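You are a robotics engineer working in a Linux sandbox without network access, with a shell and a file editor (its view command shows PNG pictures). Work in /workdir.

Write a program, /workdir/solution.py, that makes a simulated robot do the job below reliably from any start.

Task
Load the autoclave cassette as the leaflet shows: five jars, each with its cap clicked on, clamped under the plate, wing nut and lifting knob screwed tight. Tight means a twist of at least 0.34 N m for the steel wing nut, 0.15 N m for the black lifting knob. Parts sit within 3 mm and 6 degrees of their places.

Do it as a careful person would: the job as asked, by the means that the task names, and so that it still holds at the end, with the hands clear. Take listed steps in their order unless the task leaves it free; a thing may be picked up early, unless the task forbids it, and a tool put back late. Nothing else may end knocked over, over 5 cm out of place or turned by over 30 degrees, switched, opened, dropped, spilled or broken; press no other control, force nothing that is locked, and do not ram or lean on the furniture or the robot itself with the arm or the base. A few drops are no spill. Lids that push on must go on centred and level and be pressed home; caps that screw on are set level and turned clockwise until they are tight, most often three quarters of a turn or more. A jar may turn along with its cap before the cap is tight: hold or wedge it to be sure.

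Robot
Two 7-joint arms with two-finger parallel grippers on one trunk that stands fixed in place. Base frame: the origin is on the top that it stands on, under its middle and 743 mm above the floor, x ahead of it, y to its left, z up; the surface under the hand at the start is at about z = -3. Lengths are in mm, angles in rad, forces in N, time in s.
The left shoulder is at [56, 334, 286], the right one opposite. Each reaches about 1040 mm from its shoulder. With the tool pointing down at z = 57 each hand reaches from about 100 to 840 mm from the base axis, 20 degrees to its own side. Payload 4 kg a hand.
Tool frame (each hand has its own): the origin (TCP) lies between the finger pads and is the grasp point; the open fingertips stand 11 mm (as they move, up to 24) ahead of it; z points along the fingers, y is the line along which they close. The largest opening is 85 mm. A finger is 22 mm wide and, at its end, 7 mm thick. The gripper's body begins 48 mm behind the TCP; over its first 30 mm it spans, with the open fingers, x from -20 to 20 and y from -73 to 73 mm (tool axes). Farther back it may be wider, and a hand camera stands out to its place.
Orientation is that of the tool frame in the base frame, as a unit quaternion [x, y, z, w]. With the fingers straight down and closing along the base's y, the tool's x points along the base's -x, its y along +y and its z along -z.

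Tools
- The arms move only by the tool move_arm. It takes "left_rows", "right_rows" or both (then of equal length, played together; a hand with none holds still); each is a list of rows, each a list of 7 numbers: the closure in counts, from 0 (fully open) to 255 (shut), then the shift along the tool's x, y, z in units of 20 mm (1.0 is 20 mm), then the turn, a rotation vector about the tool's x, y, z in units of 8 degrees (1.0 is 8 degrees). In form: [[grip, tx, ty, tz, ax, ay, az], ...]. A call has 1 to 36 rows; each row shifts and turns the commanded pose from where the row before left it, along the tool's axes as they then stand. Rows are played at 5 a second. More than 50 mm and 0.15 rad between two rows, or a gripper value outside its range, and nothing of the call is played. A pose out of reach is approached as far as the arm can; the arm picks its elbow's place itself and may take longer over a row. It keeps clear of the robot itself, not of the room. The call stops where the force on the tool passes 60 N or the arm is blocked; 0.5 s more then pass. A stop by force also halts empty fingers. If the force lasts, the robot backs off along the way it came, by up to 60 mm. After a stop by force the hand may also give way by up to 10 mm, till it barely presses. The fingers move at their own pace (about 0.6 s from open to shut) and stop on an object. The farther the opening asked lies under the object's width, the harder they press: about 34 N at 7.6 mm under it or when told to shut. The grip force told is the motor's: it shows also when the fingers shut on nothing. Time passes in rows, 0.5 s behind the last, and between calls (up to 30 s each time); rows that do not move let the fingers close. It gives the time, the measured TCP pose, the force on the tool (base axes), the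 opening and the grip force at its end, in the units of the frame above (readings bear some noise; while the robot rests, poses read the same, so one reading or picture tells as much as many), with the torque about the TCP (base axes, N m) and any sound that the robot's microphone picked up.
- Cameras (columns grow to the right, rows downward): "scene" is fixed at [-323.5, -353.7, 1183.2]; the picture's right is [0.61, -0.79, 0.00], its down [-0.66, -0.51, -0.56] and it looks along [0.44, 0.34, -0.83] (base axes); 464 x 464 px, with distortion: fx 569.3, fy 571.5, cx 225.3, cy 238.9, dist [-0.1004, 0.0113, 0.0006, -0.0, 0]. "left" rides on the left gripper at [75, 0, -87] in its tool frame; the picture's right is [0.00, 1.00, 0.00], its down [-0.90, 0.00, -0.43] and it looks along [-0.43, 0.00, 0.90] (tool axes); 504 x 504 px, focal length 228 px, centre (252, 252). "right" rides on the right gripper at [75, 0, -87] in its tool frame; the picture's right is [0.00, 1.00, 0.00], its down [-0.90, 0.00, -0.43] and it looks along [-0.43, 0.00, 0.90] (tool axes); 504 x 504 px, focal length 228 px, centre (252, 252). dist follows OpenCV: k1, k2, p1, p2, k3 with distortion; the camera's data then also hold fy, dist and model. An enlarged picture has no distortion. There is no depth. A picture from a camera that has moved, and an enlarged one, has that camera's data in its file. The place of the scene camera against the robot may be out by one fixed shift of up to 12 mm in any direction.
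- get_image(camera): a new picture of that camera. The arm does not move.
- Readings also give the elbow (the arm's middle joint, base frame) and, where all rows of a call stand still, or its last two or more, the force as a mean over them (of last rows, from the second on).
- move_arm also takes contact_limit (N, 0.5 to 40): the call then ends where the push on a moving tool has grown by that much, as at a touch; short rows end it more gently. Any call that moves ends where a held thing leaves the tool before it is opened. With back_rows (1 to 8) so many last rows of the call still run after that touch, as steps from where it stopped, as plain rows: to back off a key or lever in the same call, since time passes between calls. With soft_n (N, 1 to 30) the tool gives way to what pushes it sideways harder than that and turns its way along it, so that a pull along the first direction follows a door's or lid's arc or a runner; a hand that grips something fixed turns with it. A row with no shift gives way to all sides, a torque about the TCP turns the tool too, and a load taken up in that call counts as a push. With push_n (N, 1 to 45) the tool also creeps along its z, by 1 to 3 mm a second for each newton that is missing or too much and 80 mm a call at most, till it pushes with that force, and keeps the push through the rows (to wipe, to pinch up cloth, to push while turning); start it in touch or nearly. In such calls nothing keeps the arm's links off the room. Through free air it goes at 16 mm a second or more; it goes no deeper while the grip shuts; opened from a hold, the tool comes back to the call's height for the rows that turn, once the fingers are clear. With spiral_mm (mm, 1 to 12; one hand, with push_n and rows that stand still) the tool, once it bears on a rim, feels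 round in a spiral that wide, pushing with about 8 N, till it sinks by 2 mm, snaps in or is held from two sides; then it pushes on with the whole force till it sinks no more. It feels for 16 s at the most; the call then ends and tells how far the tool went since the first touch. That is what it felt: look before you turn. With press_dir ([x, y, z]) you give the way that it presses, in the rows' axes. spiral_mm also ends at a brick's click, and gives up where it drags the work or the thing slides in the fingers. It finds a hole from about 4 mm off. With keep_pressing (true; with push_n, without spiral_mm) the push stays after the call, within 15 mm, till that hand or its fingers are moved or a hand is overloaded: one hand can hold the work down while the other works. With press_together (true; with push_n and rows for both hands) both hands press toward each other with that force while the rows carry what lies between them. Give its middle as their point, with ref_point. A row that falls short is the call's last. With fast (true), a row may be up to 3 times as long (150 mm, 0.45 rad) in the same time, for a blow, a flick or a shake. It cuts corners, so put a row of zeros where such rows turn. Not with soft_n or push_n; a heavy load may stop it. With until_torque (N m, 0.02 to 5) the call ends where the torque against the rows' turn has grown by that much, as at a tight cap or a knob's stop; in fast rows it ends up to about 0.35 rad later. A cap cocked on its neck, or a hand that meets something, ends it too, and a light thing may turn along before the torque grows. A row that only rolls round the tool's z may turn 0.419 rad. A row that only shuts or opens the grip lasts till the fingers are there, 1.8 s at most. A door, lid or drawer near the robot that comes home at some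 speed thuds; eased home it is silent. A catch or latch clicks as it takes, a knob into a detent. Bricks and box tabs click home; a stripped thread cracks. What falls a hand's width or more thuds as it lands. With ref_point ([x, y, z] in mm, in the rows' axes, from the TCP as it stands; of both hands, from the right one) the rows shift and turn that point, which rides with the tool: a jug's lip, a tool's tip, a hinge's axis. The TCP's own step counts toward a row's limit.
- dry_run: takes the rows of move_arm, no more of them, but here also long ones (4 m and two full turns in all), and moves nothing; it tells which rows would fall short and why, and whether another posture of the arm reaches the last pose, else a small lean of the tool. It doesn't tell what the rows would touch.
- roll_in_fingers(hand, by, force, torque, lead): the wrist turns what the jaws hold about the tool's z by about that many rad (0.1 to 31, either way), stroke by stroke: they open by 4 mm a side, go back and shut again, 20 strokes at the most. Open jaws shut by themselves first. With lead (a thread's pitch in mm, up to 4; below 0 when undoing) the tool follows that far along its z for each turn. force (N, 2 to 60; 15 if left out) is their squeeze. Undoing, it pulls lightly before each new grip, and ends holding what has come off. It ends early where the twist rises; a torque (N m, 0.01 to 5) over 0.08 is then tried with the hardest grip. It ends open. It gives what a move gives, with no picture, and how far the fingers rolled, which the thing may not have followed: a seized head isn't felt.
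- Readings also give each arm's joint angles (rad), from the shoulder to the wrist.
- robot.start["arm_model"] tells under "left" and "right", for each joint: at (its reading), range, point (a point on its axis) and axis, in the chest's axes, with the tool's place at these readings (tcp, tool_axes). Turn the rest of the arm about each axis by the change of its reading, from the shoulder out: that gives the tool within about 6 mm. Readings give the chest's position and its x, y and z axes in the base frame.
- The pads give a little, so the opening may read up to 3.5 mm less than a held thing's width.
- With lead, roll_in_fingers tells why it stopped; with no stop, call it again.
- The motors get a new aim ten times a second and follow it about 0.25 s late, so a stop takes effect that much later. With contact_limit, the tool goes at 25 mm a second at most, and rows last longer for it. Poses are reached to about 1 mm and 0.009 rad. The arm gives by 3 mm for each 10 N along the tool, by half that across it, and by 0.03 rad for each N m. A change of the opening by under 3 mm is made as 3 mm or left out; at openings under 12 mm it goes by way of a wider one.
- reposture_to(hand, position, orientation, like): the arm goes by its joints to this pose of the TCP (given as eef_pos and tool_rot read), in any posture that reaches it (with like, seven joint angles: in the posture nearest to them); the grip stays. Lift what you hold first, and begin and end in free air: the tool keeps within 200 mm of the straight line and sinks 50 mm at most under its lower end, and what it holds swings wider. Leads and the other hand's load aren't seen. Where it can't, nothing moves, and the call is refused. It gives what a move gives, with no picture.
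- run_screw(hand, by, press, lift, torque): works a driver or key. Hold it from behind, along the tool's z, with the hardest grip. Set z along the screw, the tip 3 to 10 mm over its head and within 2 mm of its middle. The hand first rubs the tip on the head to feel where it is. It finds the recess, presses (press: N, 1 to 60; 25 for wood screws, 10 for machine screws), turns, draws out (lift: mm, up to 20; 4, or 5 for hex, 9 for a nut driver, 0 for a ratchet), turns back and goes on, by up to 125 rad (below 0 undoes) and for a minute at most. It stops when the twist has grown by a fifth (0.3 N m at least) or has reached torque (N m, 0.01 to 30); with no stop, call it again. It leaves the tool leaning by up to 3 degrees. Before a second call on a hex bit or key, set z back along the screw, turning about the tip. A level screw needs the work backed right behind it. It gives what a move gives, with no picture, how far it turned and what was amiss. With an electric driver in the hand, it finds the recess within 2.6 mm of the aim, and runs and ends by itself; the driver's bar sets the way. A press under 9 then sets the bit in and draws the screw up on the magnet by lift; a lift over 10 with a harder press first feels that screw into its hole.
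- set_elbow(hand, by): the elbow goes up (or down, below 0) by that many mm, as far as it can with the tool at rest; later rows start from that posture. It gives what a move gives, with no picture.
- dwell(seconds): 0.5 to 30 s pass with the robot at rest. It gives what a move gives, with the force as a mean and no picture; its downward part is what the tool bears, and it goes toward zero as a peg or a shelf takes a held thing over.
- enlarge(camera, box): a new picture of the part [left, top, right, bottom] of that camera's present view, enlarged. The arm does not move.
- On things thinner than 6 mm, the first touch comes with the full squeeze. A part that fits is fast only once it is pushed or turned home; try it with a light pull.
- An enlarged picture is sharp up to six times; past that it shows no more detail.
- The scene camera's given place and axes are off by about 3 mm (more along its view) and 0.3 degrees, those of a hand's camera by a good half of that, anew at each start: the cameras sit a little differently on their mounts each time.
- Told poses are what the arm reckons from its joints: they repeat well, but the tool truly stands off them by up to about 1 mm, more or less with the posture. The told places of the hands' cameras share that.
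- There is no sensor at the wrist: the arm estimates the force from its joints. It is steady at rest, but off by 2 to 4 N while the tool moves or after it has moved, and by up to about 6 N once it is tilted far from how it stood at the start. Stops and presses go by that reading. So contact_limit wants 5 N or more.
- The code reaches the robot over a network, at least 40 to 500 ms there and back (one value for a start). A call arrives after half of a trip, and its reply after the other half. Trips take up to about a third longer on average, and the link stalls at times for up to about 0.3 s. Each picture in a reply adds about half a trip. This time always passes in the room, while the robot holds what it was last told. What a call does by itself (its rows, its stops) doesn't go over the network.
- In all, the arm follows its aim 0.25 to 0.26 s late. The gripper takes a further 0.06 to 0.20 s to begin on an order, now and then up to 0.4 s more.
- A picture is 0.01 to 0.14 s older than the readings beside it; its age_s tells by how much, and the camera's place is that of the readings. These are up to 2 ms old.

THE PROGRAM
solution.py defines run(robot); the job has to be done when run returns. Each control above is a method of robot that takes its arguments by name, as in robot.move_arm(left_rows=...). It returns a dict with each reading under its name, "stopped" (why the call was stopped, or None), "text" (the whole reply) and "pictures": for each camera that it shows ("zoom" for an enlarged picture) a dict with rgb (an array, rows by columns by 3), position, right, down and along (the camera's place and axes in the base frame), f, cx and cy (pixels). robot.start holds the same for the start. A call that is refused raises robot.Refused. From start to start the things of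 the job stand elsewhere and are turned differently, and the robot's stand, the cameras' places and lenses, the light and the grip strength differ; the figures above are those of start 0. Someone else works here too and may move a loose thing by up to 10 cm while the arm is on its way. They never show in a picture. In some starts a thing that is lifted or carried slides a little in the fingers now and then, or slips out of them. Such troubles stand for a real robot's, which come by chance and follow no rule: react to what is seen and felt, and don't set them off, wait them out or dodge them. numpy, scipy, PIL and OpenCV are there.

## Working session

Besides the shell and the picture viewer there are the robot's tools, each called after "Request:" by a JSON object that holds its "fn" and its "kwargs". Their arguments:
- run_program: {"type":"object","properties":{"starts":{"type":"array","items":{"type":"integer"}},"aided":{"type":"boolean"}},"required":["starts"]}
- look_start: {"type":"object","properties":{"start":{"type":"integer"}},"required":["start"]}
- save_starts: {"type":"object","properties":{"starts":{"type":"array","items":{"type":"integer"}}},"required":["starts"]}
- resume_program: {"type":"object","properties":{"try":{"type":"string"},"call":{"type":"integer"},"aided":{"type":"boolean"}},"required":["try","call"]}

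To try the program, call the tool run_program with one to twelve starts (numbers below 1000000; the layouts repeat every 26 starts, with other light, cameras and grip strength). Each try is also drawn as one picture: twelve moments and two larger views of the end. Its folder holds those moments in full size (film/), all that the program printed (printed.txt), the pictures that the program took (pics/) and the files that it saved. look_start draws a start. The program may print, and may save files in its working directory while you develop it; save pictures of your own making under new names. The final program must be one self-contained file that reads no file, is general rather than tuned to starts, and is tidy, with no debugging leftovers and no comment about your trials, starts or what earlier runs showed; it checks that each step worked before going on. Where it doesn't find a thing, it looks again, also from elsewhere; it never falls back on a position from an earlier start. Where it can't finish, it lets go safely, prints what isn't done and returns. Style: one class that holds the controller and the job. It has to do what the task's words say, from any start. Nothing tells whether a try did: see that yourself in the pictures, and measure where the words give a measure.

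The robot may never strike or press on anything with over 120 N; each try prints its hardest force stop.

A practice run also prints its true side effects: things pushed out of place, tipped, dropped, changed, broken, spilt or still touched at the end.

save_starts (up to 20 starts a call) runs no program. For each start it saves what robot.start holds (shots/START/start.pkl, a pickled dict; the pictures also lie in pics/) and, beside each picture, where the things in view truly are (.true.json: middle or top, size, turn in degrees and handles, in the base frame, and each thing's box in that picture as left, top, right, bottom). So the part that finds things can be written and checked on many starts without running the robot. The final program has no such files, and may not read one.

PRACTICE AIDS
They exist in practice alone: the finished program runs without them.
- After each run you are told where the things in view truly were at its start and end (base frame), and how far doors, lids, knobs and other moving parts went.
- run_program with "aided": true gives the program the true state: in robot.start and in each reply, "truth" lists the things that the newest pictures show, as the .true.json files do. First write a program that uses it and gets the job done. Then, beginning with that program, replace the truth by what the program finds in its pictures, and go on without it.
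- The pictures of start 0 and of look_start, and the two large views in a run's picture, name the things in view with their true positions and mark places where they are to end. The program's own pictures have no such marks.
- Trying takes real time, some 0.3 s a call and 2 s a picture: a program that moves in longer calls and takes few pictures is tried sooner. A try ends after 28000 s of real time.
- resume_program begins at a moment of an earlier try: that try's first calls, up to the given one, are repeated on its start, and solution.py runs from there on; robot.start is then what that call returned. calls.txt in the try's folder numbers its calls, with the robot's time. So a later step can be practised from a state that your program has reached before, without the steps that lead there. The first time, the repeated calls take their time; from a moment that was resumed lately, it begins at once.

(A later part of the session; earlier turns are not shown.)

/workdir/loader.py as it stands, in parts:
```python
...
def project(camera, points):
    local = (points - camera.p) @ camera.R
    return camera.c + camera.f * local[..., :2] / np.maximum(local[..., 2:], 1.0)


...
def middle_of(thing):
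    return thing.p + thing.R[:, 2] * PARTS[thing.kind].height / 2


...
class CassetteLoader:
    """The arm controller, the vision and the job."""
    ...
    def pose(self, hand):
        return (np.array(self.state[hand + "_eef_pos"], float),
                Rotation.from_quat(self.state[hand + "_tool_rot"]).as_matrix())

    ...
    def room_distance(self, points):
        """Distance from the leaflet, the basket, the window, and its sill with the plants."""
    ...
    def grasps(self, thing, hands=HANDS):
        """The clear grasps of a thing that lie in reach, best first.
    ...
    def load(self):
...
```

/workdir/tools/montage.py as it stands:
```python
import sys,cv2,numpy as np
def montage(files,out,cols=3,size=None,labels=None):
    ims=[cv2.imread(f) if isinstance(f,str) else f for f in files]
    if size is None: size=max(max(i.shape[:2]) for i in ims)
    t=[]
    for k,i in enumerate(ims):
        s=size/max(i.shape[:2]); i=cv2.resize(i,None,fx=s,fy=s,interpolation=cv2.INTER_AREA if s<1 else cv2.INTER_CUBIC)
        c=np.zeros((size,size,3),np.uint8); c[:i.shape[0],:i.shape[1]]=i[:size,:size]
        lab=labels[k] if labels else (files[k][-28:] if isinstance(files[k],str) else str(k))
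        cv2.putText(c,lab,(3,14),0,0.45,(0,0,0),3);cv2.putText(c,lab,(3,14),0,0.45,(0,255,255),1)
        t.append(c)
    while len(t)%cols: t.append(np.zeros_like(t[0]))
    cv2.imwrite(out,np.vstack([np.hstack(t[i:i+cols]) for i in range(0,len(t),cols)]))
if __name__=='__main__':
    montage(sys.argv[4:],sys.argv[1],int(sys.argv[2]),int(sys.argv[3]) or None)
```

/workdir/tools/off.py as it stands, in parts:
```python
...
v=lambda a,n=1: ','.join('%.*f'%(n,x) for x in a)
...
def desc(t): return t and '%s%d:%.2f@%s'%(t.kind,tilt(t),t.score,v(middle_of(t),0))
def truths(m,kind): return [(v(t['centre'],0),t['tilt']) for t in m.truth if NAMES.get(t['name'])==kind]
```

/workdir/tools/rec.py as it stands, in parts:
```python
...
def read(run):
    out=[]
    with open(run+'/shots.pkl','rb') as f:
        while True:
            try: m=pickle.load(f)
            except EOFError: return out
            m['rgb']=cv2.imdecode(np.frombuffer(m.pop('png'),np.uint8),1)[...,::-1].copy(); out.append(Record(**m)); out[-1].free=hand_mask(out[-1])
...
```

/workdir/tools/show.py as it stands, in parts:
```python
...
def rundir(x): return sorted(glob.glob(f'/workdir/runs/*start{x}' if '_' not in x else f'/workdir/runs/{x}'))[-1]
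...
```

```bash
cd /workdir && cat tools/dev.py tools/driver.py tools/rec.py; cat tools/sl.sh tools/lg.sh tools/mv.sh; cat tools/ed.py; sed -n 1,80p tools/off.py
```

```text
"""dev only: the loader with logging"""
from rec import *
import traceback, time
v=lambda a,n=1: ','.join('%.*f'%(n,x) for x in a)
tilt=lambda t: round(np.degrees(np.arccos(np.clip(t.R[2,2],-1,1))))
import loader
FITS=[]; _refine=loader.refine
def _logged(*a,**k):
    r=_refine(*a,**k); FITS.append(r[0]); del FITS[:-8]; return r
loader.refine=_logged
def flag(name): return os.path.exists('/workdir/'+name) and os.getcwd().split('start')[-1] in open('/workdir/'+name).read().split()
class Dev(Recorder):
    def err(s,t):
        c=[x for x in s.truth if NAMES.get(x['name'])==t.kind]
        if not c: return ''
        c=min(c,key=lambda x:np.linalg.norm(x['centre']-middle_of(t))); return ' err %s tilt %d'%(v(middle_of(t)-c['centre']),c['tilt'])
    def say(s,*a): print('t%.0f #%d'%(s.state['t'],s.ncall),*a)
    def map(s): return ' '.join('%s%s:%.2f'%(t.kind[0],tilt(t) or '',t.score) for t in sorted(s.things,key=lambda t:t.kind))+' missing '+str(s.missing())
    def calibrate(s,h): s.tag='calib'; super().calibrate(h); s.tag='survey'; s.say('calib',h,v(s.correction[h][:3]),v(s.cassette.p))
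    def chart(s,P): super().chart(P); s.say('chart',s.leaflet and '%.2f sill %.2f'%(s.leaflet.edges,getattr(s.sill,'edges',-1)),v([b.edges for b in s.boards],2),s.map())
    def search(s): s.tag='search'; s.say('SEARCH'); super().search()
    def look_around(s,p): s.tag='around'; super().look_around(p); s.say('AROUND',v(p,0),s.map())
    def find_cassette(s,h): s.tag='survey'; super().find_cassette(h); s.say('cassette',v(s.cassette.p))
    def pick(s,t):
        s.tag='pick '+t.kind; h=super().pick(t)
        if not h: s.say('NO PICK',t.kind,v(t.p,0))
        return h
    def identify(s,*a,**k): r=super().identify(*a,**k); s.lastscore=r.score if r else 0; return r
    def grip(s,g,t):
        e=s.err(t); sc=getattr(s,'lastscore',0); ok=super().grip(g,t)
        s.say('grip' if ok else 'NO GRIP',t.kind,v(t.p,0),'tilt',tilt(t),'s%.2f'%sc+e,g.hand[0],'D' if g.direct else '-','cost%.0f'%getattr(g,'cost',-1),s.state[g.hand+'_gripper_width'],s.state[g.hand+'_finger_force']); return ok
    def play(s,h,poses,*a,**k):
        by=inspect.stack()[1].function if s.held[h] and flag('DROP') else ''
        if by in('pick','follow'):
            rng=s.__dict__.setdefault('rng',np.random.default_rng(int(os.getcwd().split('start')[-1]))); done=s.__dict__.setdefault('dropped',[]); kind=s.held[h].kind
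            if done.count(kind)<1+(kind in('jar','cap')) and rng.random()<(0.25 if kind in('jar','cap') else 0.4)*(0.5 if by=='pick' else 1.0):
                done.append(kind); p=s.aim[h][0]
                first=[(p+(poses[0][0]-p)*rng.uniform(.4,1),poses[0][1])] if by=='pick' else poses[:rng.integers(1,len(poses)+1)]
                super().play(h,first,*a); s.say('DROP',kind,v(s.in_hand(h).p-s.table*UP,0),'off %.0f'%np.linalg.norm((s.in_hand(h).p-s.cassette.p)[:2]))
                o=s.opening[h]; s.jaws(h,s.held[h].width+5); s.jaws(h,o); poses=poses[len(first)-1:]
        return super().play(h,poses,*a,**k)
    def measure_held(s,h):
        s.tag='held '+s.held[h].kind; b=changed(s.held[h]); FITS.clear(); super().measure_held(h); s.debug=FITS[:]; d=middle_of(s.held[h])-middle_of(b); a=np.degrees(np.arccos(min(1,b.R[:,2]@s.held[h].R[:,2])))
        if np.linalg.norm(d)>1.5 or a>2 or s.debug[0].edges<.35: s.say('  held',v([f.edges for f in s.debug],2),'moved',v(d),'%.0fdeg'%a+s.err(s.in_hand(h)),'mine',tilt(s.in_hand(h)))
    def measure_seat(s,h,k,i):
        s.tag='cassette '+k; b=s.seat(k,i); FITS.clear(); r=super().measure_seat(h,k,i); s.debug=FITS[:]
        if r is None or np.linalg.norm(r-b)>1.5 or min(s.debug[0].edges,s.debug[-1].edges)<.35: s.say('  seat',v([f.edges for f in s.debug],2),r is not None and v(r-b))
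        return r
    def release(s,h,back=60.):
        t=super().release(h,back); s.say('  left',t.kind,v(t.p-s.table*UP),'tilt',tilt(t),*s.sounds); return t
    def press(s,h,f,**o):
        super().press(h,f,**o)
        if o or f>40: s.say('  PRESS',f,o,v(s.pose(h)[0]-s.table*UP),s.sounds)
    def caught(s,h,lift,force=8.):
        z=s.in_hand(h).p[2]-s.table; r=super().caught(h,lift,force)
        if lift==30 or r!=(lift==12): s.say('  caught?',lift,'%.1f'%z,r)
        return r
    def steady(s,h): super().steady(h); s.say('steady',h,s.parked[h],v(s.pose(h)[0]-s.cassette.p,0),s.state[h+'_wrist_force'])
    def turn_over(s,h): r=super().turn_over(h); s.say('TURN OVER',h,r); return r
    def roll(s,h,hub,a,sink=0.):
        r=super().roll(h,hub,a,sink); s.rolls=getattr(s,'rolls',[])+[(a,*r)]; return r
    def tighten(s,n):
        if flag('NOSCREW'): raise KeyError('noscrew')
        s.rolls=[]
        try: return super().tighten(n)
        finally:
            R=np.array([r for r in s.rolls if r[0]>0])
            if len(R): B=R[:,1:]-np.median(R[:30,1:],0); s.say(n.kind,'turns %.2f'%(R[:,0].sum()/2/np.pi),'sd','%.2f'%B[:30].mean(1).std(),' '.join('%d:%.2f'%(a/DEG,b) for a,b in zip(R[-8:,0],B[-8:].mean(1))),*s.sounds); np.save(n.kind+'.npy',R)
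    def call(s,c,**a):
        try: return super().call(c,**a)
        except s.robot.Refused as e: s.ncall-=1; s.say('REFUSED',c,e); raise
    def carry(s,t,i):
        done=s.__dict__.setdefault('flipped',set())
        if flag('FLIP') and t.kind in('jar','cap') and t.kind not in done:
            done.add(t.kind); h=s.pick(t)
            def flip(h): f=posed(t.kind,middle_of(s.held[h]),s.held[h].R@DOWNWARD); s.held[h].p,s.held[h].R=f.p,f.R
            if h: flip(h); s.measure_held=lambda h:None; h=s.turn_over(h); del s.measure_held; s.held[h] and flip(h)
            if h and s.holding(h): s.set_down(h)
            return None
        if flag('QUIT') and s.filled['cap']: raise RuntimeError('quit')
        return super().carry(t,i)
    def choose(s,k):
        s.save(k); t=super().choose(k)
        return min([x for x in s.things if x.kind==k],key=lambda x:x.R[2,2]+(x is not t)) if flag('FLIP') else t
def run(robot):
    L=Dev(robot); L.resume(); L.sill=L.sill or L.leaflet and Record(p=L.leaflet.p-L.leaflet.R@(250,840,0),R=L.leaflet.R); t0=time.time()
    if flag('TWIST'):
        h='right'; L.follow(h,L.route(h,L.outward(h,L.shoulder[h]+(320,-30,210))))
        L.reposture(h,L.outward(h,(353,-267,200)),[2.9,-.3,2.8,2.0,0,.8,0]); L.park(h); L.park('left'); L.reposture('left',L.aim['left'],POSTURE['left'])
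    try: L.load()
    except Exception: traceback.print_exc(limit=-4)
    import resource
    print('end',L.state['t'],'real %.0f cpu %.0f mem %d'%(time.time()-t0,time.process_time(),resource.getrusage(0).ru_maxrss/1000))
import sys; sys.path.insert(0,'/workdir/tools')
import dev, contextlib
def run(robot):
    with open('log.txt','w',buffering=1) as f, contextlib.redirect_stdout(f), contextlib.redirect_stderr(f): dev.run(robot)
"""dev only: records pictures with their meta data and truth"""
import sys,pickle,os,inspect; sys.path.insert(0,'/workdir/tools')
from aid import *
class Recorder(CassetteLoader):
    def __init__(s,robot):
        s.ncall=0; s.known={}; s.tag=''
        if robot.start.get('t',1)>0.01:
            real=robot; robot=Record(start=pickle.load(open('/workdir/shots/0/start.pkl','rb'))); super().__init__(robot)
            s.robot=real; s.state=real.dwell(seconds=0.5); s.aim={h:s.pose(h) for h in HANDS}
        else: super().__init__(robot)
        s.truth=robot.start.get('truth',[])
    def call(s,control,**a):
        s.ncall+=1; r=super().call(control,**a)
        if r.get('truth') is not None and r.get('pictures'): s.truth=r['truth']
        if r.get('stopped') or r.get('heard') or control!='set_elbow' and any('out of reach' in k for k in r):
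            h='left' if 'left_rows' in a or a.get('hand')=='left' else 'right'
            print('  t%.0f'%r.get('t',0),h[0],[f.function for f in inspect.stack()[2:7] if f.function!='play'][:3],r.get(h+'_eef_pos'),r.get(h+'_wrist_force'),(r.get('stopped') or '')[:30 if 'changed' in (r.get('stopped') or '') else 200],r.get('heard') or '',[k for k in r if 'out of reach' in k] or '',file=open('stops.txt','a'))
        if control in('move_arm','set_elbow') or control=='dry_run' and 'every row' not in r['text']:
            h='left' if 'left_rows' in a or a.get('hand')=='left' else 'right'; p,R=s.pose(h); t=s.arm_terms(h,p,R)
            print(s.ncall,'t%.1f'%s.state['t'],h[0],control,len(a.get(h+'_rows',[])),'/'.join([f.function for f in inspect.stack()[2:7] if f.function!='play'][:2]),*([r['text'][:160].replace('\n',' ')] if control=='dry_run' else [p,'tilt%.0f d%.0f b%.0f roll%.0f sw%.0f'%(np.degrees(np.arccos(min(1,-R[2,2]))),t[0],t[1]/DEG,t[2]/DEG,s.swivel(h)/DEG),r[h+'_elbow'],r[h+'_joint angles']]),file=open('moves.txt','a'))
        return r
    def save(s,what):
        os.makedirs('states',exist_ok=True); pickle.dump({k:v for k,v in vars(s).items() if k not in('robot','state','debug')},open(f'states/{s.ncall:04d}_{what}.pkl','wb'))
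    def resume(s):
        """/workdir/resume.txt names a state file; it is used when the robot's clock is not at zero"""
        if s.robot.start.get('t',1)<0.01: return False
        vars(s).update(pickle.load(open(open('/workdir/resume.txt').read().strip(),'rb'))); s.ncall+=1; type(s).survey=lambda s:None; return True
    def picture(s,hand,point=None,radius=None,box=None):
        c=super().picture(hand,point,radius,box)
        m={k:v for k,v in vars(c).items() if k in('p','R','f','c','hand','tool','width','whole')}
        m.update(png=cv2.imencode('.png',c.rgb[...,::-1])[1].tobytes(),truth=s.truth,point=point,radius=radius,box=box,tag=s.tag,by=[f.function for f in inspect.stack()[1:4]],corr=s.correction[hand].copy(),t=s.state['t'],
                 held=s.held[hand] and dict(vars(s.held[hand])),filled={k:set(v) for k,v in s.filled.items()},boards=[dict(vars(b)) for b in s.boards],leaflet=s.leaflet,table=s.table,cassette=s.cassette and dict(vars(s.cassette)))
        with open('shots.pkl','ab') as f: pickle.dump(m,f)
        return c
def read(run):
    out=[]
    with open(run+'/shots.pkl','rb') as f:
        while True:
            try: m=pickle.load(f)
            except EOFError: return out
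            m['rgb']=cv2.imdecode(np.frombuffer(m.pop('png'),np.uint8),1)[...,::-1].copy(); out.append(Record(**m)); out[-1].free=hand_mask(out[-1])
def layout_of(robot):
    import glob
    best=min(glob.glob('/workdir/shots/*'),key=lambda d:sum(np.abs(np.array(pickle.load(open(d+'/start.pkl','rb'))[h+'_eef_pos'])-robot.start[h+'_eef_pos'])[:2].sum() for h in HANDS))
    return int(os.path.basename(best))
#!/bin/bash
# very short logs: sl.sh BATCH start...
b=$1; shift
for s in "$@"; do W=150 N=${N:-70} /workdir/tools/lg.sh ${b}_start$s | grep -v -E " chart .*missing \[\]$| steady .* True|left knob|grip knob|is loaded|^end|NO PICK|PRESS 45.*snap|left cap .*,[67][0-9]\.[0-9]T[0-2]|   seat .* -?[01]\.[0-9],-?[01]\.[0-9],|  held .*moved -?[0-2]\.[0-9],-?[0-2]\.[0-9],-?[0-9]\.[0-9] [0-4]deg|grip cap .* D cost|has slipped" | sed -E 's/^t[0-9]+ //; s/ err [-0-9.,]+T/ ~T/; s/ [knpr][0-9]*:[0-9.]+//g; s/ c1?[0-9]:1\.[0-9]+//g; s/missing \[\]//; s/(turns [0-9.]+) sd .* ([0-9]+:[-0-9.]+ [0-9]+:[-0-9.]+)/\1 \2/; s/held [-0-9.,]+ /held /; s/\.[0-9]([,T])/\1/g' | tr '\n' '|' | sed -E 's/ +/ /g'; echo; done
#!/bin/bash
# short log: leaves out ordinary grips and releases
for r in "$@"; do echo "== $r"; grep -v -E "[0-9] grip .*tilt 0 s.* tilt 0 . D cost| left (jar|cap|plate|ring|nut) [-0-9.]+,[-0-9.]+,(1[0-3]|7[2-5]|8[3-6]|10[3-6]|12[2-6])\.[0-9] tilt [0-2]( snap)?$| cassette [-0-9]| calib " /workdir/runs/$r/log.txt | sed -E -e 's/ tilt /T/g; s/ [cj][0-9]?:(0\.[89]|1\.)[0-9]+//g' | cut -c1-${W:-230} | head -${N:-60}; done
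#!/bin/bash
# moves of a run between two call numbers
awk -v a=$2 -v b=$3 '$1>=a && $1<=b' /workdir/runs/$1/moves.txt | awk '{if($4=="dry_run"&&last=="dry_run"){n++} else {if(n)print "  +" n; n=0; print}; last=$4}' | sed -E 's/ +/ /g; s/(sw[-0-9]+) \[[^]]*\]/\1/; s/play\///; s/move_arm //; s/(\.[0-9])[0-9]+/\1/g; s/hand would fall short: row [0-9, ]+//; s/feasible\///' | cut -c1-${W:-170}
"""dev only: exact replacements in loader.py"""
def sub(*pairs,path='/workdir/loader.py'):
    s=open(path).read()
    for a,b in zip(pairs[::2],pairs[1::2]):
        assert s.count(a)==1,(s.count(a),a)
        s=s.replace(a,b)
    open(path,'w').write(s)
def part(a,b,path='/workdir/loader.py'):
    s=open(path).read(); i=s.index(a); return s[i:s.index(b,i)]
"""dev only: offline helpers for runs recorded by dev.py (022 and later)"""
import sys; sys.path.insert(0,'/workdir/tools')
from vis import *
v=lambda a,n=1: ','.join('%.*f'%(n,x) for x in a)
tilt=lambda t: round(np.degrees(np.arccos(np.clip(t.R[2,2],-1,1))))
_start=pickle.load(open('/workdir/shots/0/start.pkl','rb'))
def at(m):
    L=CassetteLoader(Record(start=_start)); L.table=m.table; L.cassette=Record(**m.cassette); L.boards=[Record(**b) for b in m.boards]; L.leaflet=m.leaflet; L.sill=m.leaflet and Record(p=m.leaflet.p-m.leaflet.R@(250,840,0),R=m.leaflet.R)
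    L.filled={k:set(x) for k,x in m.filled.items()}; return L
def desc(t): return t and '%s%d:%.2f@%s'%(t.kind,tilt(t),t.score,v(middle_of(t),0))
def truths(m,kind): return [(v(t['centre'],0),t['tilt']) for t in m.truth if NAMES.get(t['name'])==kind]
```

```bash
cd /workdir && tail -n 50 runs/039_start87/log.txt | cut -c1-200; ls runs/039_start87/states | tail -20; cat runs/039_start87/printed.txt | tail
```

```text
the plate has slipped out of the fingers
t702 #574 AROUND 244,68,188 k91:0.69 n:0.65 p8:0.71 r:1.24 missing []
t730 #594 grip plate 161,55,7 tilt 8 s0.71 err -0.1,-0.1,-0.4 tilt 8 r D cost1 33.2 40.7
t735 #600   seat 0.33,0.33,0.59 -1.3,0.0,-0.0
t747 #605   left plate 290.3,-32.4,85.8 tilt 0
t762 #618 grip ring 214,-482,-6 tilt 0 s1.37 err -0.2,-0.9,-0.7 tilt 0 r D cost18 24.5 22.5
t767 #622 DROP ring 234,-420,90 off 391
t774 #627   held 0.00,0.05,0.06,0.06,0.06,0.06 moved 0.0,0.0,0.0 0deg err 40.0,314.3,156.8 tilt 0 mine 0
the ring has slipped out of the fingers
t780 #637 AROUND 274,-105,187 k91:0.69 n:0.65 missing ['ring']
t780 #637 SEARCH
t824 #701 chart 0.75 sill 0.92 0.93,0.85 k92:0.67 n5:0.62 r:1.28 missing []
t850 #716 grip ring 234,-421,2 tilt 0 s1.40 err -0.3,-1.0,-0.7 tilt 0 r D cost17 25.5 30.9
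t869 #728   left ring 290.4,-34.1,105.2 tilt 0
t884 #740 grip nut 313,-459,-6 tilt 0 s0.73 err -0.1,-0.8,-0.3 tilt 0 r - cost33 17.8 41.3
t897 #748   left nut 411.2,-121.0,0.0 tilt 0
t910 #760 grip nut 412,-121,-6 tilt 0 s0.79 err -0.4,-0.5,-0.2 tilt 0 r D cost4 17.8 41.0
t914 #764 DROP nut 398,-111,104 off 134
t922 #770   held 0.00,0.00,0.00,0.05,0.06,0.04 moved 0.0,0.0,0.0 0deg err -141.7,134.3,167.9 tilt 90 mine 0
the nut has slipped out of the fingers
t930 #781 AROUND 350,-76,186 k92:0.67 n89:0.38 missing []
t930 #781 NO PICK nut 489,-200,2
t964 #789 AROUND 493,-210,2 k92:0.67 n90:0.55 missing []
t964 #789 NO PICK nut 488,-201,3
t970 #797 AROUND 492,-211,3 k92:0.67 n90:0.55 missing []
t970 #797 NO PICK nut 488,-201,3
t975 #805 AROUND 492,-211,3 k92:0.67 n91:0.52 missing []
t975 #805 NO PICK nut 488,-201,4
t980 #813 AROUND 492,-211,4 k92:0.67 n90:0.53 missing []
t980 #813 NO PICK nut 488,-201,3
t985 #821 AROUND 492,-211,4 k92:0.67 n89:0.54 missing []
t985 #821 NO PICK nut 488,-201,4
t990 #829 AROUND 492,-211,4 k92:0.67 n90:0.55 missing []
t990 #829 NO PICK nut 488,-201,4
t995 #837 AROUND 492,-211,4 k92:0.67 n89:0.54 missing []
t995 #837 NO PICK nut 488,-201,4
t1000 #845 AROUND 492,-211,4 k92:0.67 n90:0.53 missing []
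t1000 #845 NO PICK nut 489,-201,4
t1005 #853 AROUND 492,-211,4 k92:0.67 n90:0.56 missing []
t1005 #853 NO PICK nut 489,-201,4
t1010 #861 AROUND 492,-211,4 k92:0.67 n89:0.54 missing []
t1010 #861 NO PICK nut 488,-201,3
t1015 #869 AROUND 492,-211,3 k92:0.67 n88:0.53 missing []
t1015 #869 NO PICK nut 488,-201,4
t1020 #877 AROUND 492,-211,5 k92:0.67 n90:0.55 missing []
t1020 #877 NO PICK nut 488,-201,4
t1025 #885 AROUND 492,-211,4 k92:0.67 n89:0.52 missing []
t1025 #885 NO PICK nut 488,-201,4
stopped: the nut could not be fitted; not fitted: 1 x nut, 1 x knob
end 1028.8 real 1443 cpu 154 mem 200
0541_plate.pkl
0566_plate.pkl
0605_ring.pkl
0629_ring.pkl
0728_nut.pkl
0748_nut.pkl
0772_nut.pkl
0781_nut.pkl
0789_nut.pkl
0797_nut.pkl
0805_nut.pkl
0813_nut.pkl
0821_nut.pkl
0829_nut.pkl
0837_nut.pkl
0845_nut.pkl
0853_nut.pkl
0861_nut.pkl
0869_nut.pkl
0877_nut.pkl
```

```bash
cd /workdir && cat tools/show.py tools/t_cover.py; python tools/show.py 039_start87 0 0 | tail -c 400; python tools/show.py 039_start88 0 0 | tail -c 300; python tools/show.py 039_start89 0 0 | tail -c 1500
```

```text
import sys; sys.path.insert(0,'/workdir/tools')
from rec import *
from montage import montage
import glob
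def rundir(x): return sorted(glob.glob(f'/workdir/runs/*start{x}' if '_' not in x else f'/workdir/runs/{x}'))[-1]
if __name__=='__main__':
    S=read(rundir(sys.argv[1])); idx=[int(a) for a in sys.argv[4:]]
    if not idx: print(' '.join(f'{i}:{m.hand[0]}.{m.tag}' for i,m in enumerate(S)))
    else: montage([S[i].rgb[...,::-1].copy() for i in idx],'/workdir/out/m1.png',int(sys.argv[2]),int(sys.argv[3]),[f'{i} {S[i].tag}' for i in idx])
import sys; sys.path.insert(0,'/workdir/tools')
from off import *
S=read(rundir(sys.argv[1])); L=at([m for m in S if m.leaflet][0]); kind=sys.argv[2]; tl=int(sys.argv[3])
L.filled['jar']={0,1,2,3}; L.filled['cap']=set()
print(kind,tl,v(L.cassette.p,0))
for x in range(640,-21,-55):
    row=''
    for y in range(640,-561,-40):
        p=L.grounded(np.array([x,y,0.])); A=[a for a in attitudes(kind,p) if tilt(a)==tl][:8:2]; P=L.posts(None); r=min(PARTS[kind].radius,26)
        if (np.linalg.norm(P[:,:2]-p[:2],axis=1)-P[:,2]).min()<r or L.room_distance(p[None]+10*UP)[0]<r: row+=' '; continue
        n=sum(not L.grasps(a) for a in A); row+='.' if n==0 else '#' if n==len(A) else str(n)
    print('%4d'%x,row,flush=True)
:r.around 233:r.around 234:r.around 235:r.around 236:r.around 237:r.around 238:r.around 239:r.around 240:r.around 241:r.around 242:r.around 243:r.around 244:r.around 245:r.around 246:r.around 247:r.around 248:r.around 249:r.around 250:r.around 251:r.around 252:r.around 253:r.around 254:r.around 255:r.around 256:r.around 257:r.around 258:r.around 259:r.around 260:r.around 261:r.around 262:r.around
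 177:l.around 178:l.around 179:l.around 180:l.around 181:l.around 182:l.around 183:l.around 184:l.around 185:l.around 186:l.around 187:l.around 188:l.around 189:l.around 190:l.around 191:l.around 192:l.around 193:l.around 194:l.around 195:l.around 196:l.around 197:l.around 198:l.around 199:l.around
 153:r.search 154:r.search 155:r.search 156:r.search 157:r.search 158:r.search 159:r.search 160:r.search 161:r.search 162:r.search 163:r.search 164:r.search 165:r.search 166:r.search 167:r.search 168:r.search 169:r.search 170:l.search 171:l.search 172:l.search 173:l.search 174:l.search 175:l.search 176:l.search 177:l.search 178:l.search 179:l.search 180:l.search 181:l.search 182:l.search 183:l.search 184:l.search 185:l.search 186:r.search 187:r.search 188:r.search 189:r.search 190:r.search 191:r.search 192:r.search 193:r.search 194:r.search 195:r.search 196:r.search 197:r.search 198:r.search 199:r.search 200:r.search 201:r.search 202:r.search 203:r.search 204:r.search 205:r.search 206:r.search 207:r.search 208:r.search 209:r.search 210:l.search 211:l.search 212:l.search 213:l.search 214:l.search 215:l.search 216:l.search 217:l.search 218:l.search 219:l.search 220:l.search 221:l.search 222:l.search 223:l.search 224:l.search 225:l.search 226:r.search 227:r.search 228:r.search 229:r.search 230:r.search 231:r.search 232:r.search 233:r.search 234:r.search 235:r.search 236:r.search 237:r.search 238:r.search 239:r.search 240:r.search 241:r.search 242:r.search 243:r.search 244:r.search 245:r.search 246:r.search 247:r.search 248:r.search 249:r.search 250:l.search 251:l.search 252:l.search 253:l.search 254:l.search 255:l.search 256:l.search 257:l.search 258:l.search 259:l.search 260:l.search 261:l.search 262:l.search 263:l.search 264:l.search 265:l.search 266:r.pick nut 267:r.pick nut
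```

```bash
cd /workdir && tail -n 14 runs/039_start89/log.txt | cut -c1-200; cat > /tmp/m.py <<'E'
import sys; sys.path.insert(0,'/workdir/tools')
from off import *
ims=[];lab=[]
for r,idx in (('039_start87',[-2,-1]),('039_start88',[-2,-1]),('039_start89',[-2,-1])):
    S=read(rundir(r))
    for i in idx: ims.append(S[i].rgb[...,::-1].copy()); lab.append(r[-2:]+' '+S[i].tag)
    print(r,truths(S[-1],'nut'),v(S[-1].cassette['p']),[v(b['p']) for b in S[-1].boards])
montage(ims,'/workdir/out/m1.png',3,420,lab)
E
python /tmp/m.py
```

```text
t799 #611 grip nut 248,-283,-1 tilt 0 s0.76 err -0.1,-0.4,-0.4 tilt 0 l D cost1 18.0 45.5
t806 #616 DROP nut 315,-101,156 off 108
t810 #620   held 0.00,0.00,0.00,0.05,0.06,0.06 moved 0.0,0.0,0.0 0deg err 27.4,1.9,167.1 tilt 83 mine 0
the nut has slipped out of the fingers
t818 #631 AROUND 327,-67,184 k90:0.95 missing ['nut']
t818 #631 SEARCH
t902 #703 chart 0.71 sill 0.91 0.94,0.85 k87:0.81 missing ['nut']
t902 #703 SEARCH
t972 #769 chart 0.71 sill 0.91 0.94,0.88 k89:0.90 missing ['nut']
t972 #769 SEARCH
t1042 #835 chart 0.74 sill 0.91 0.94,0.87 k90:0.87 n90:0.40 missing []
t1090 #846 NO PICK nut -81,304,1
stopped: operands could not be broadcast together with shapes (4,1) (350,215) ; not fitted: 1 x nut, 1 x knob
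end 1099.7 real 1903 cpu 514 mem 200
039_start87 [('492,-211,3', 90)] 290.2,-32.5,-5.8 ['280.3,253.1,-7.1', '285.8,-302.8,-7.6']
039_start88 [('220,-37,0', 90)] 332.3,5.1,-8.3 ['334.7,267.6,-10.0', '323.0,-262.6,-9.4']
039_start89 [('299,-69,1', 83)] 383.6,-15.8,-8.8 ['340.4,250.0,-10.5', '382.6,-272.0,-10.9']
```

View /workdir/out/m1.png

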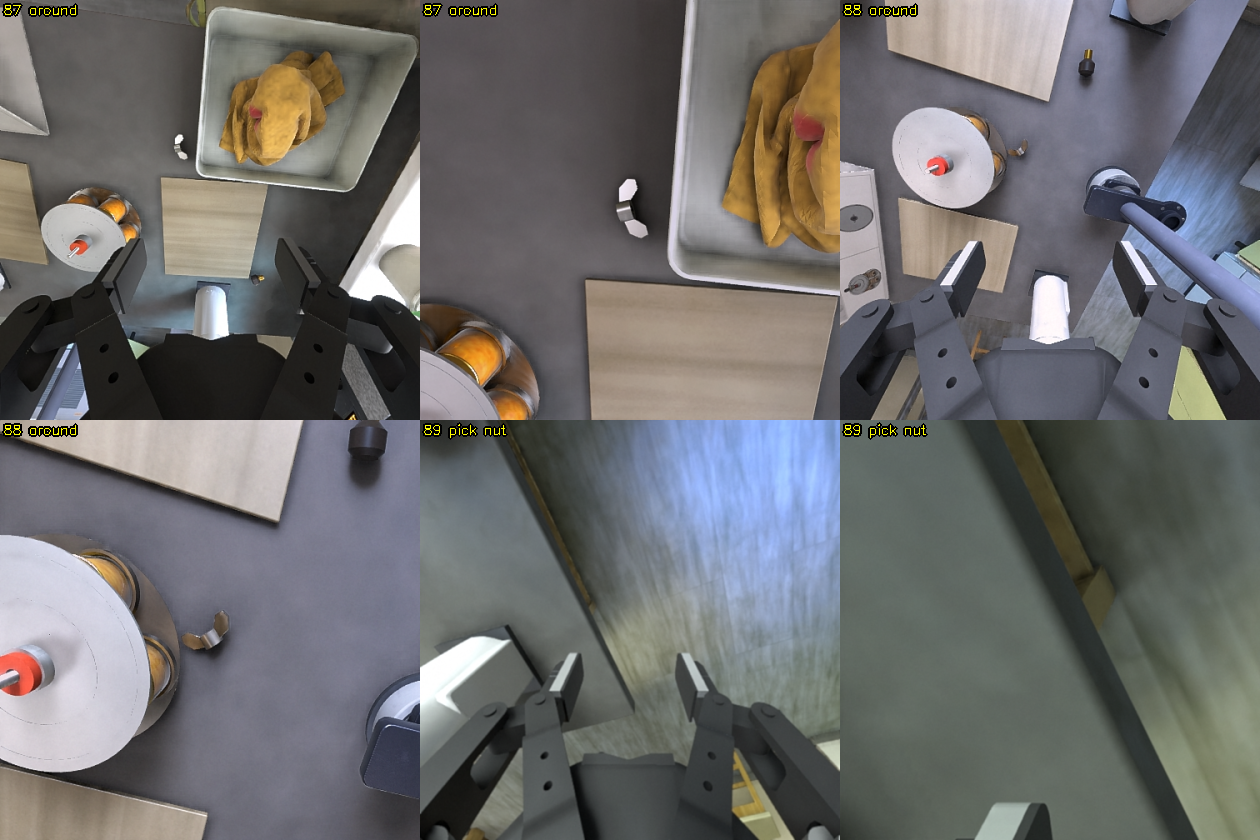

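```bash
cd /workdir && cat > /tmp/m.py <<'E'
import sys; sys.path.insert(0,'/workdir/tools')
from off import *
import glob,traceback
def st(r,i=-1):
    L=CassetteLoader(Record(start=pickle.load(open('/workdir/shots/0/start.pkl','rb')))); vars(L).update(pickle.load(open(sorted(glob.glob(f'/workdir/runs/{r}/states/*'))[i],'rb'))); return L
L=st('039_start87'); n=[t for t in L.things if t.kind=='nut'][0]
print(desc(n),n.R.round(2),L.room_distance(middle_of(n)[None]),[(t['name'],t['centre'],t.get('size'),t.get('turn')) for t in L.truth if 'bask' in t['name'] or 'tub' in t['name'] or 'bin' in t['name']])
print({t['name'] for t in L.truth}); print(v(L.sill.p),L.sill.R[:,0],v(L.leaflet.p))
G=L.grasps(n); print(len(G),[(g.hand,round(g.cost),v(g.pose[1][:,2],2)) for g in G])
S=read(rundir('039_start89'))
ims=[]
P=np.array([299,-69,1.])
C=[m for m in S if m.tag in('around','search') and m.t>810]
for m in C:
    px=project(m,P); d=np.linalg.norm(m.p-P)
    if 30<px.min() and px.max()<len(m.rgb)-30 and m.f/d>0.9:
        h=int(60*m.f/d); x,y=px.astype(int); ims.append(cv2.getRectSubPix(m.rgb[...,::-1].copy(),(2*h,2*h),(float(x),float(y))))
print(len(ims)); montage(ims[:8],'/workdir/out/m1.png',4,300,['']*8)
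E
python /tmp/m.py; grep -h "has slipped" runs/0[23]*/log.txt runs/038*/printed.txt | sort | uniq -c; grep -h " DROP " runs/0[23]*/log.txt | awk '{print $4}' | sort | uniq -c; ls -d runs/0[23]* | wc -l
```

```text
nut90:0.55@492,-211,4 [[ 0.9   0.25  0.35]
 [ 0.33  0.1  -0.94]
 [-0.27  0.96  0.  ]] [17.51443629] []
{'black lifting knob', 'yellow t-shirt', 'steel cassette base', 'red buffer ring', 'steel wing nut', 'squash paste jar', 'gold press-on cap', 'clamping plate'}
212.1,-583.3,-4.7 [ 9.99844708e-01  1.76226854e-02 -2.91146750e-06] 478.7,270.6,-4.7
0 []
29
     15 the cap has slipped out of the fingers
     24 the jar has slipped out of the fingers
     10 the knob has slipped out of the fingers
     14 the nut has slipped out of the fingers
      9 the plate has slipped out of the fingers
      6 the ring has slipped out of the fingers
     12 cap
     15 jar
      8 knob
     11 nut
      8 plate
      6 ring
75
```

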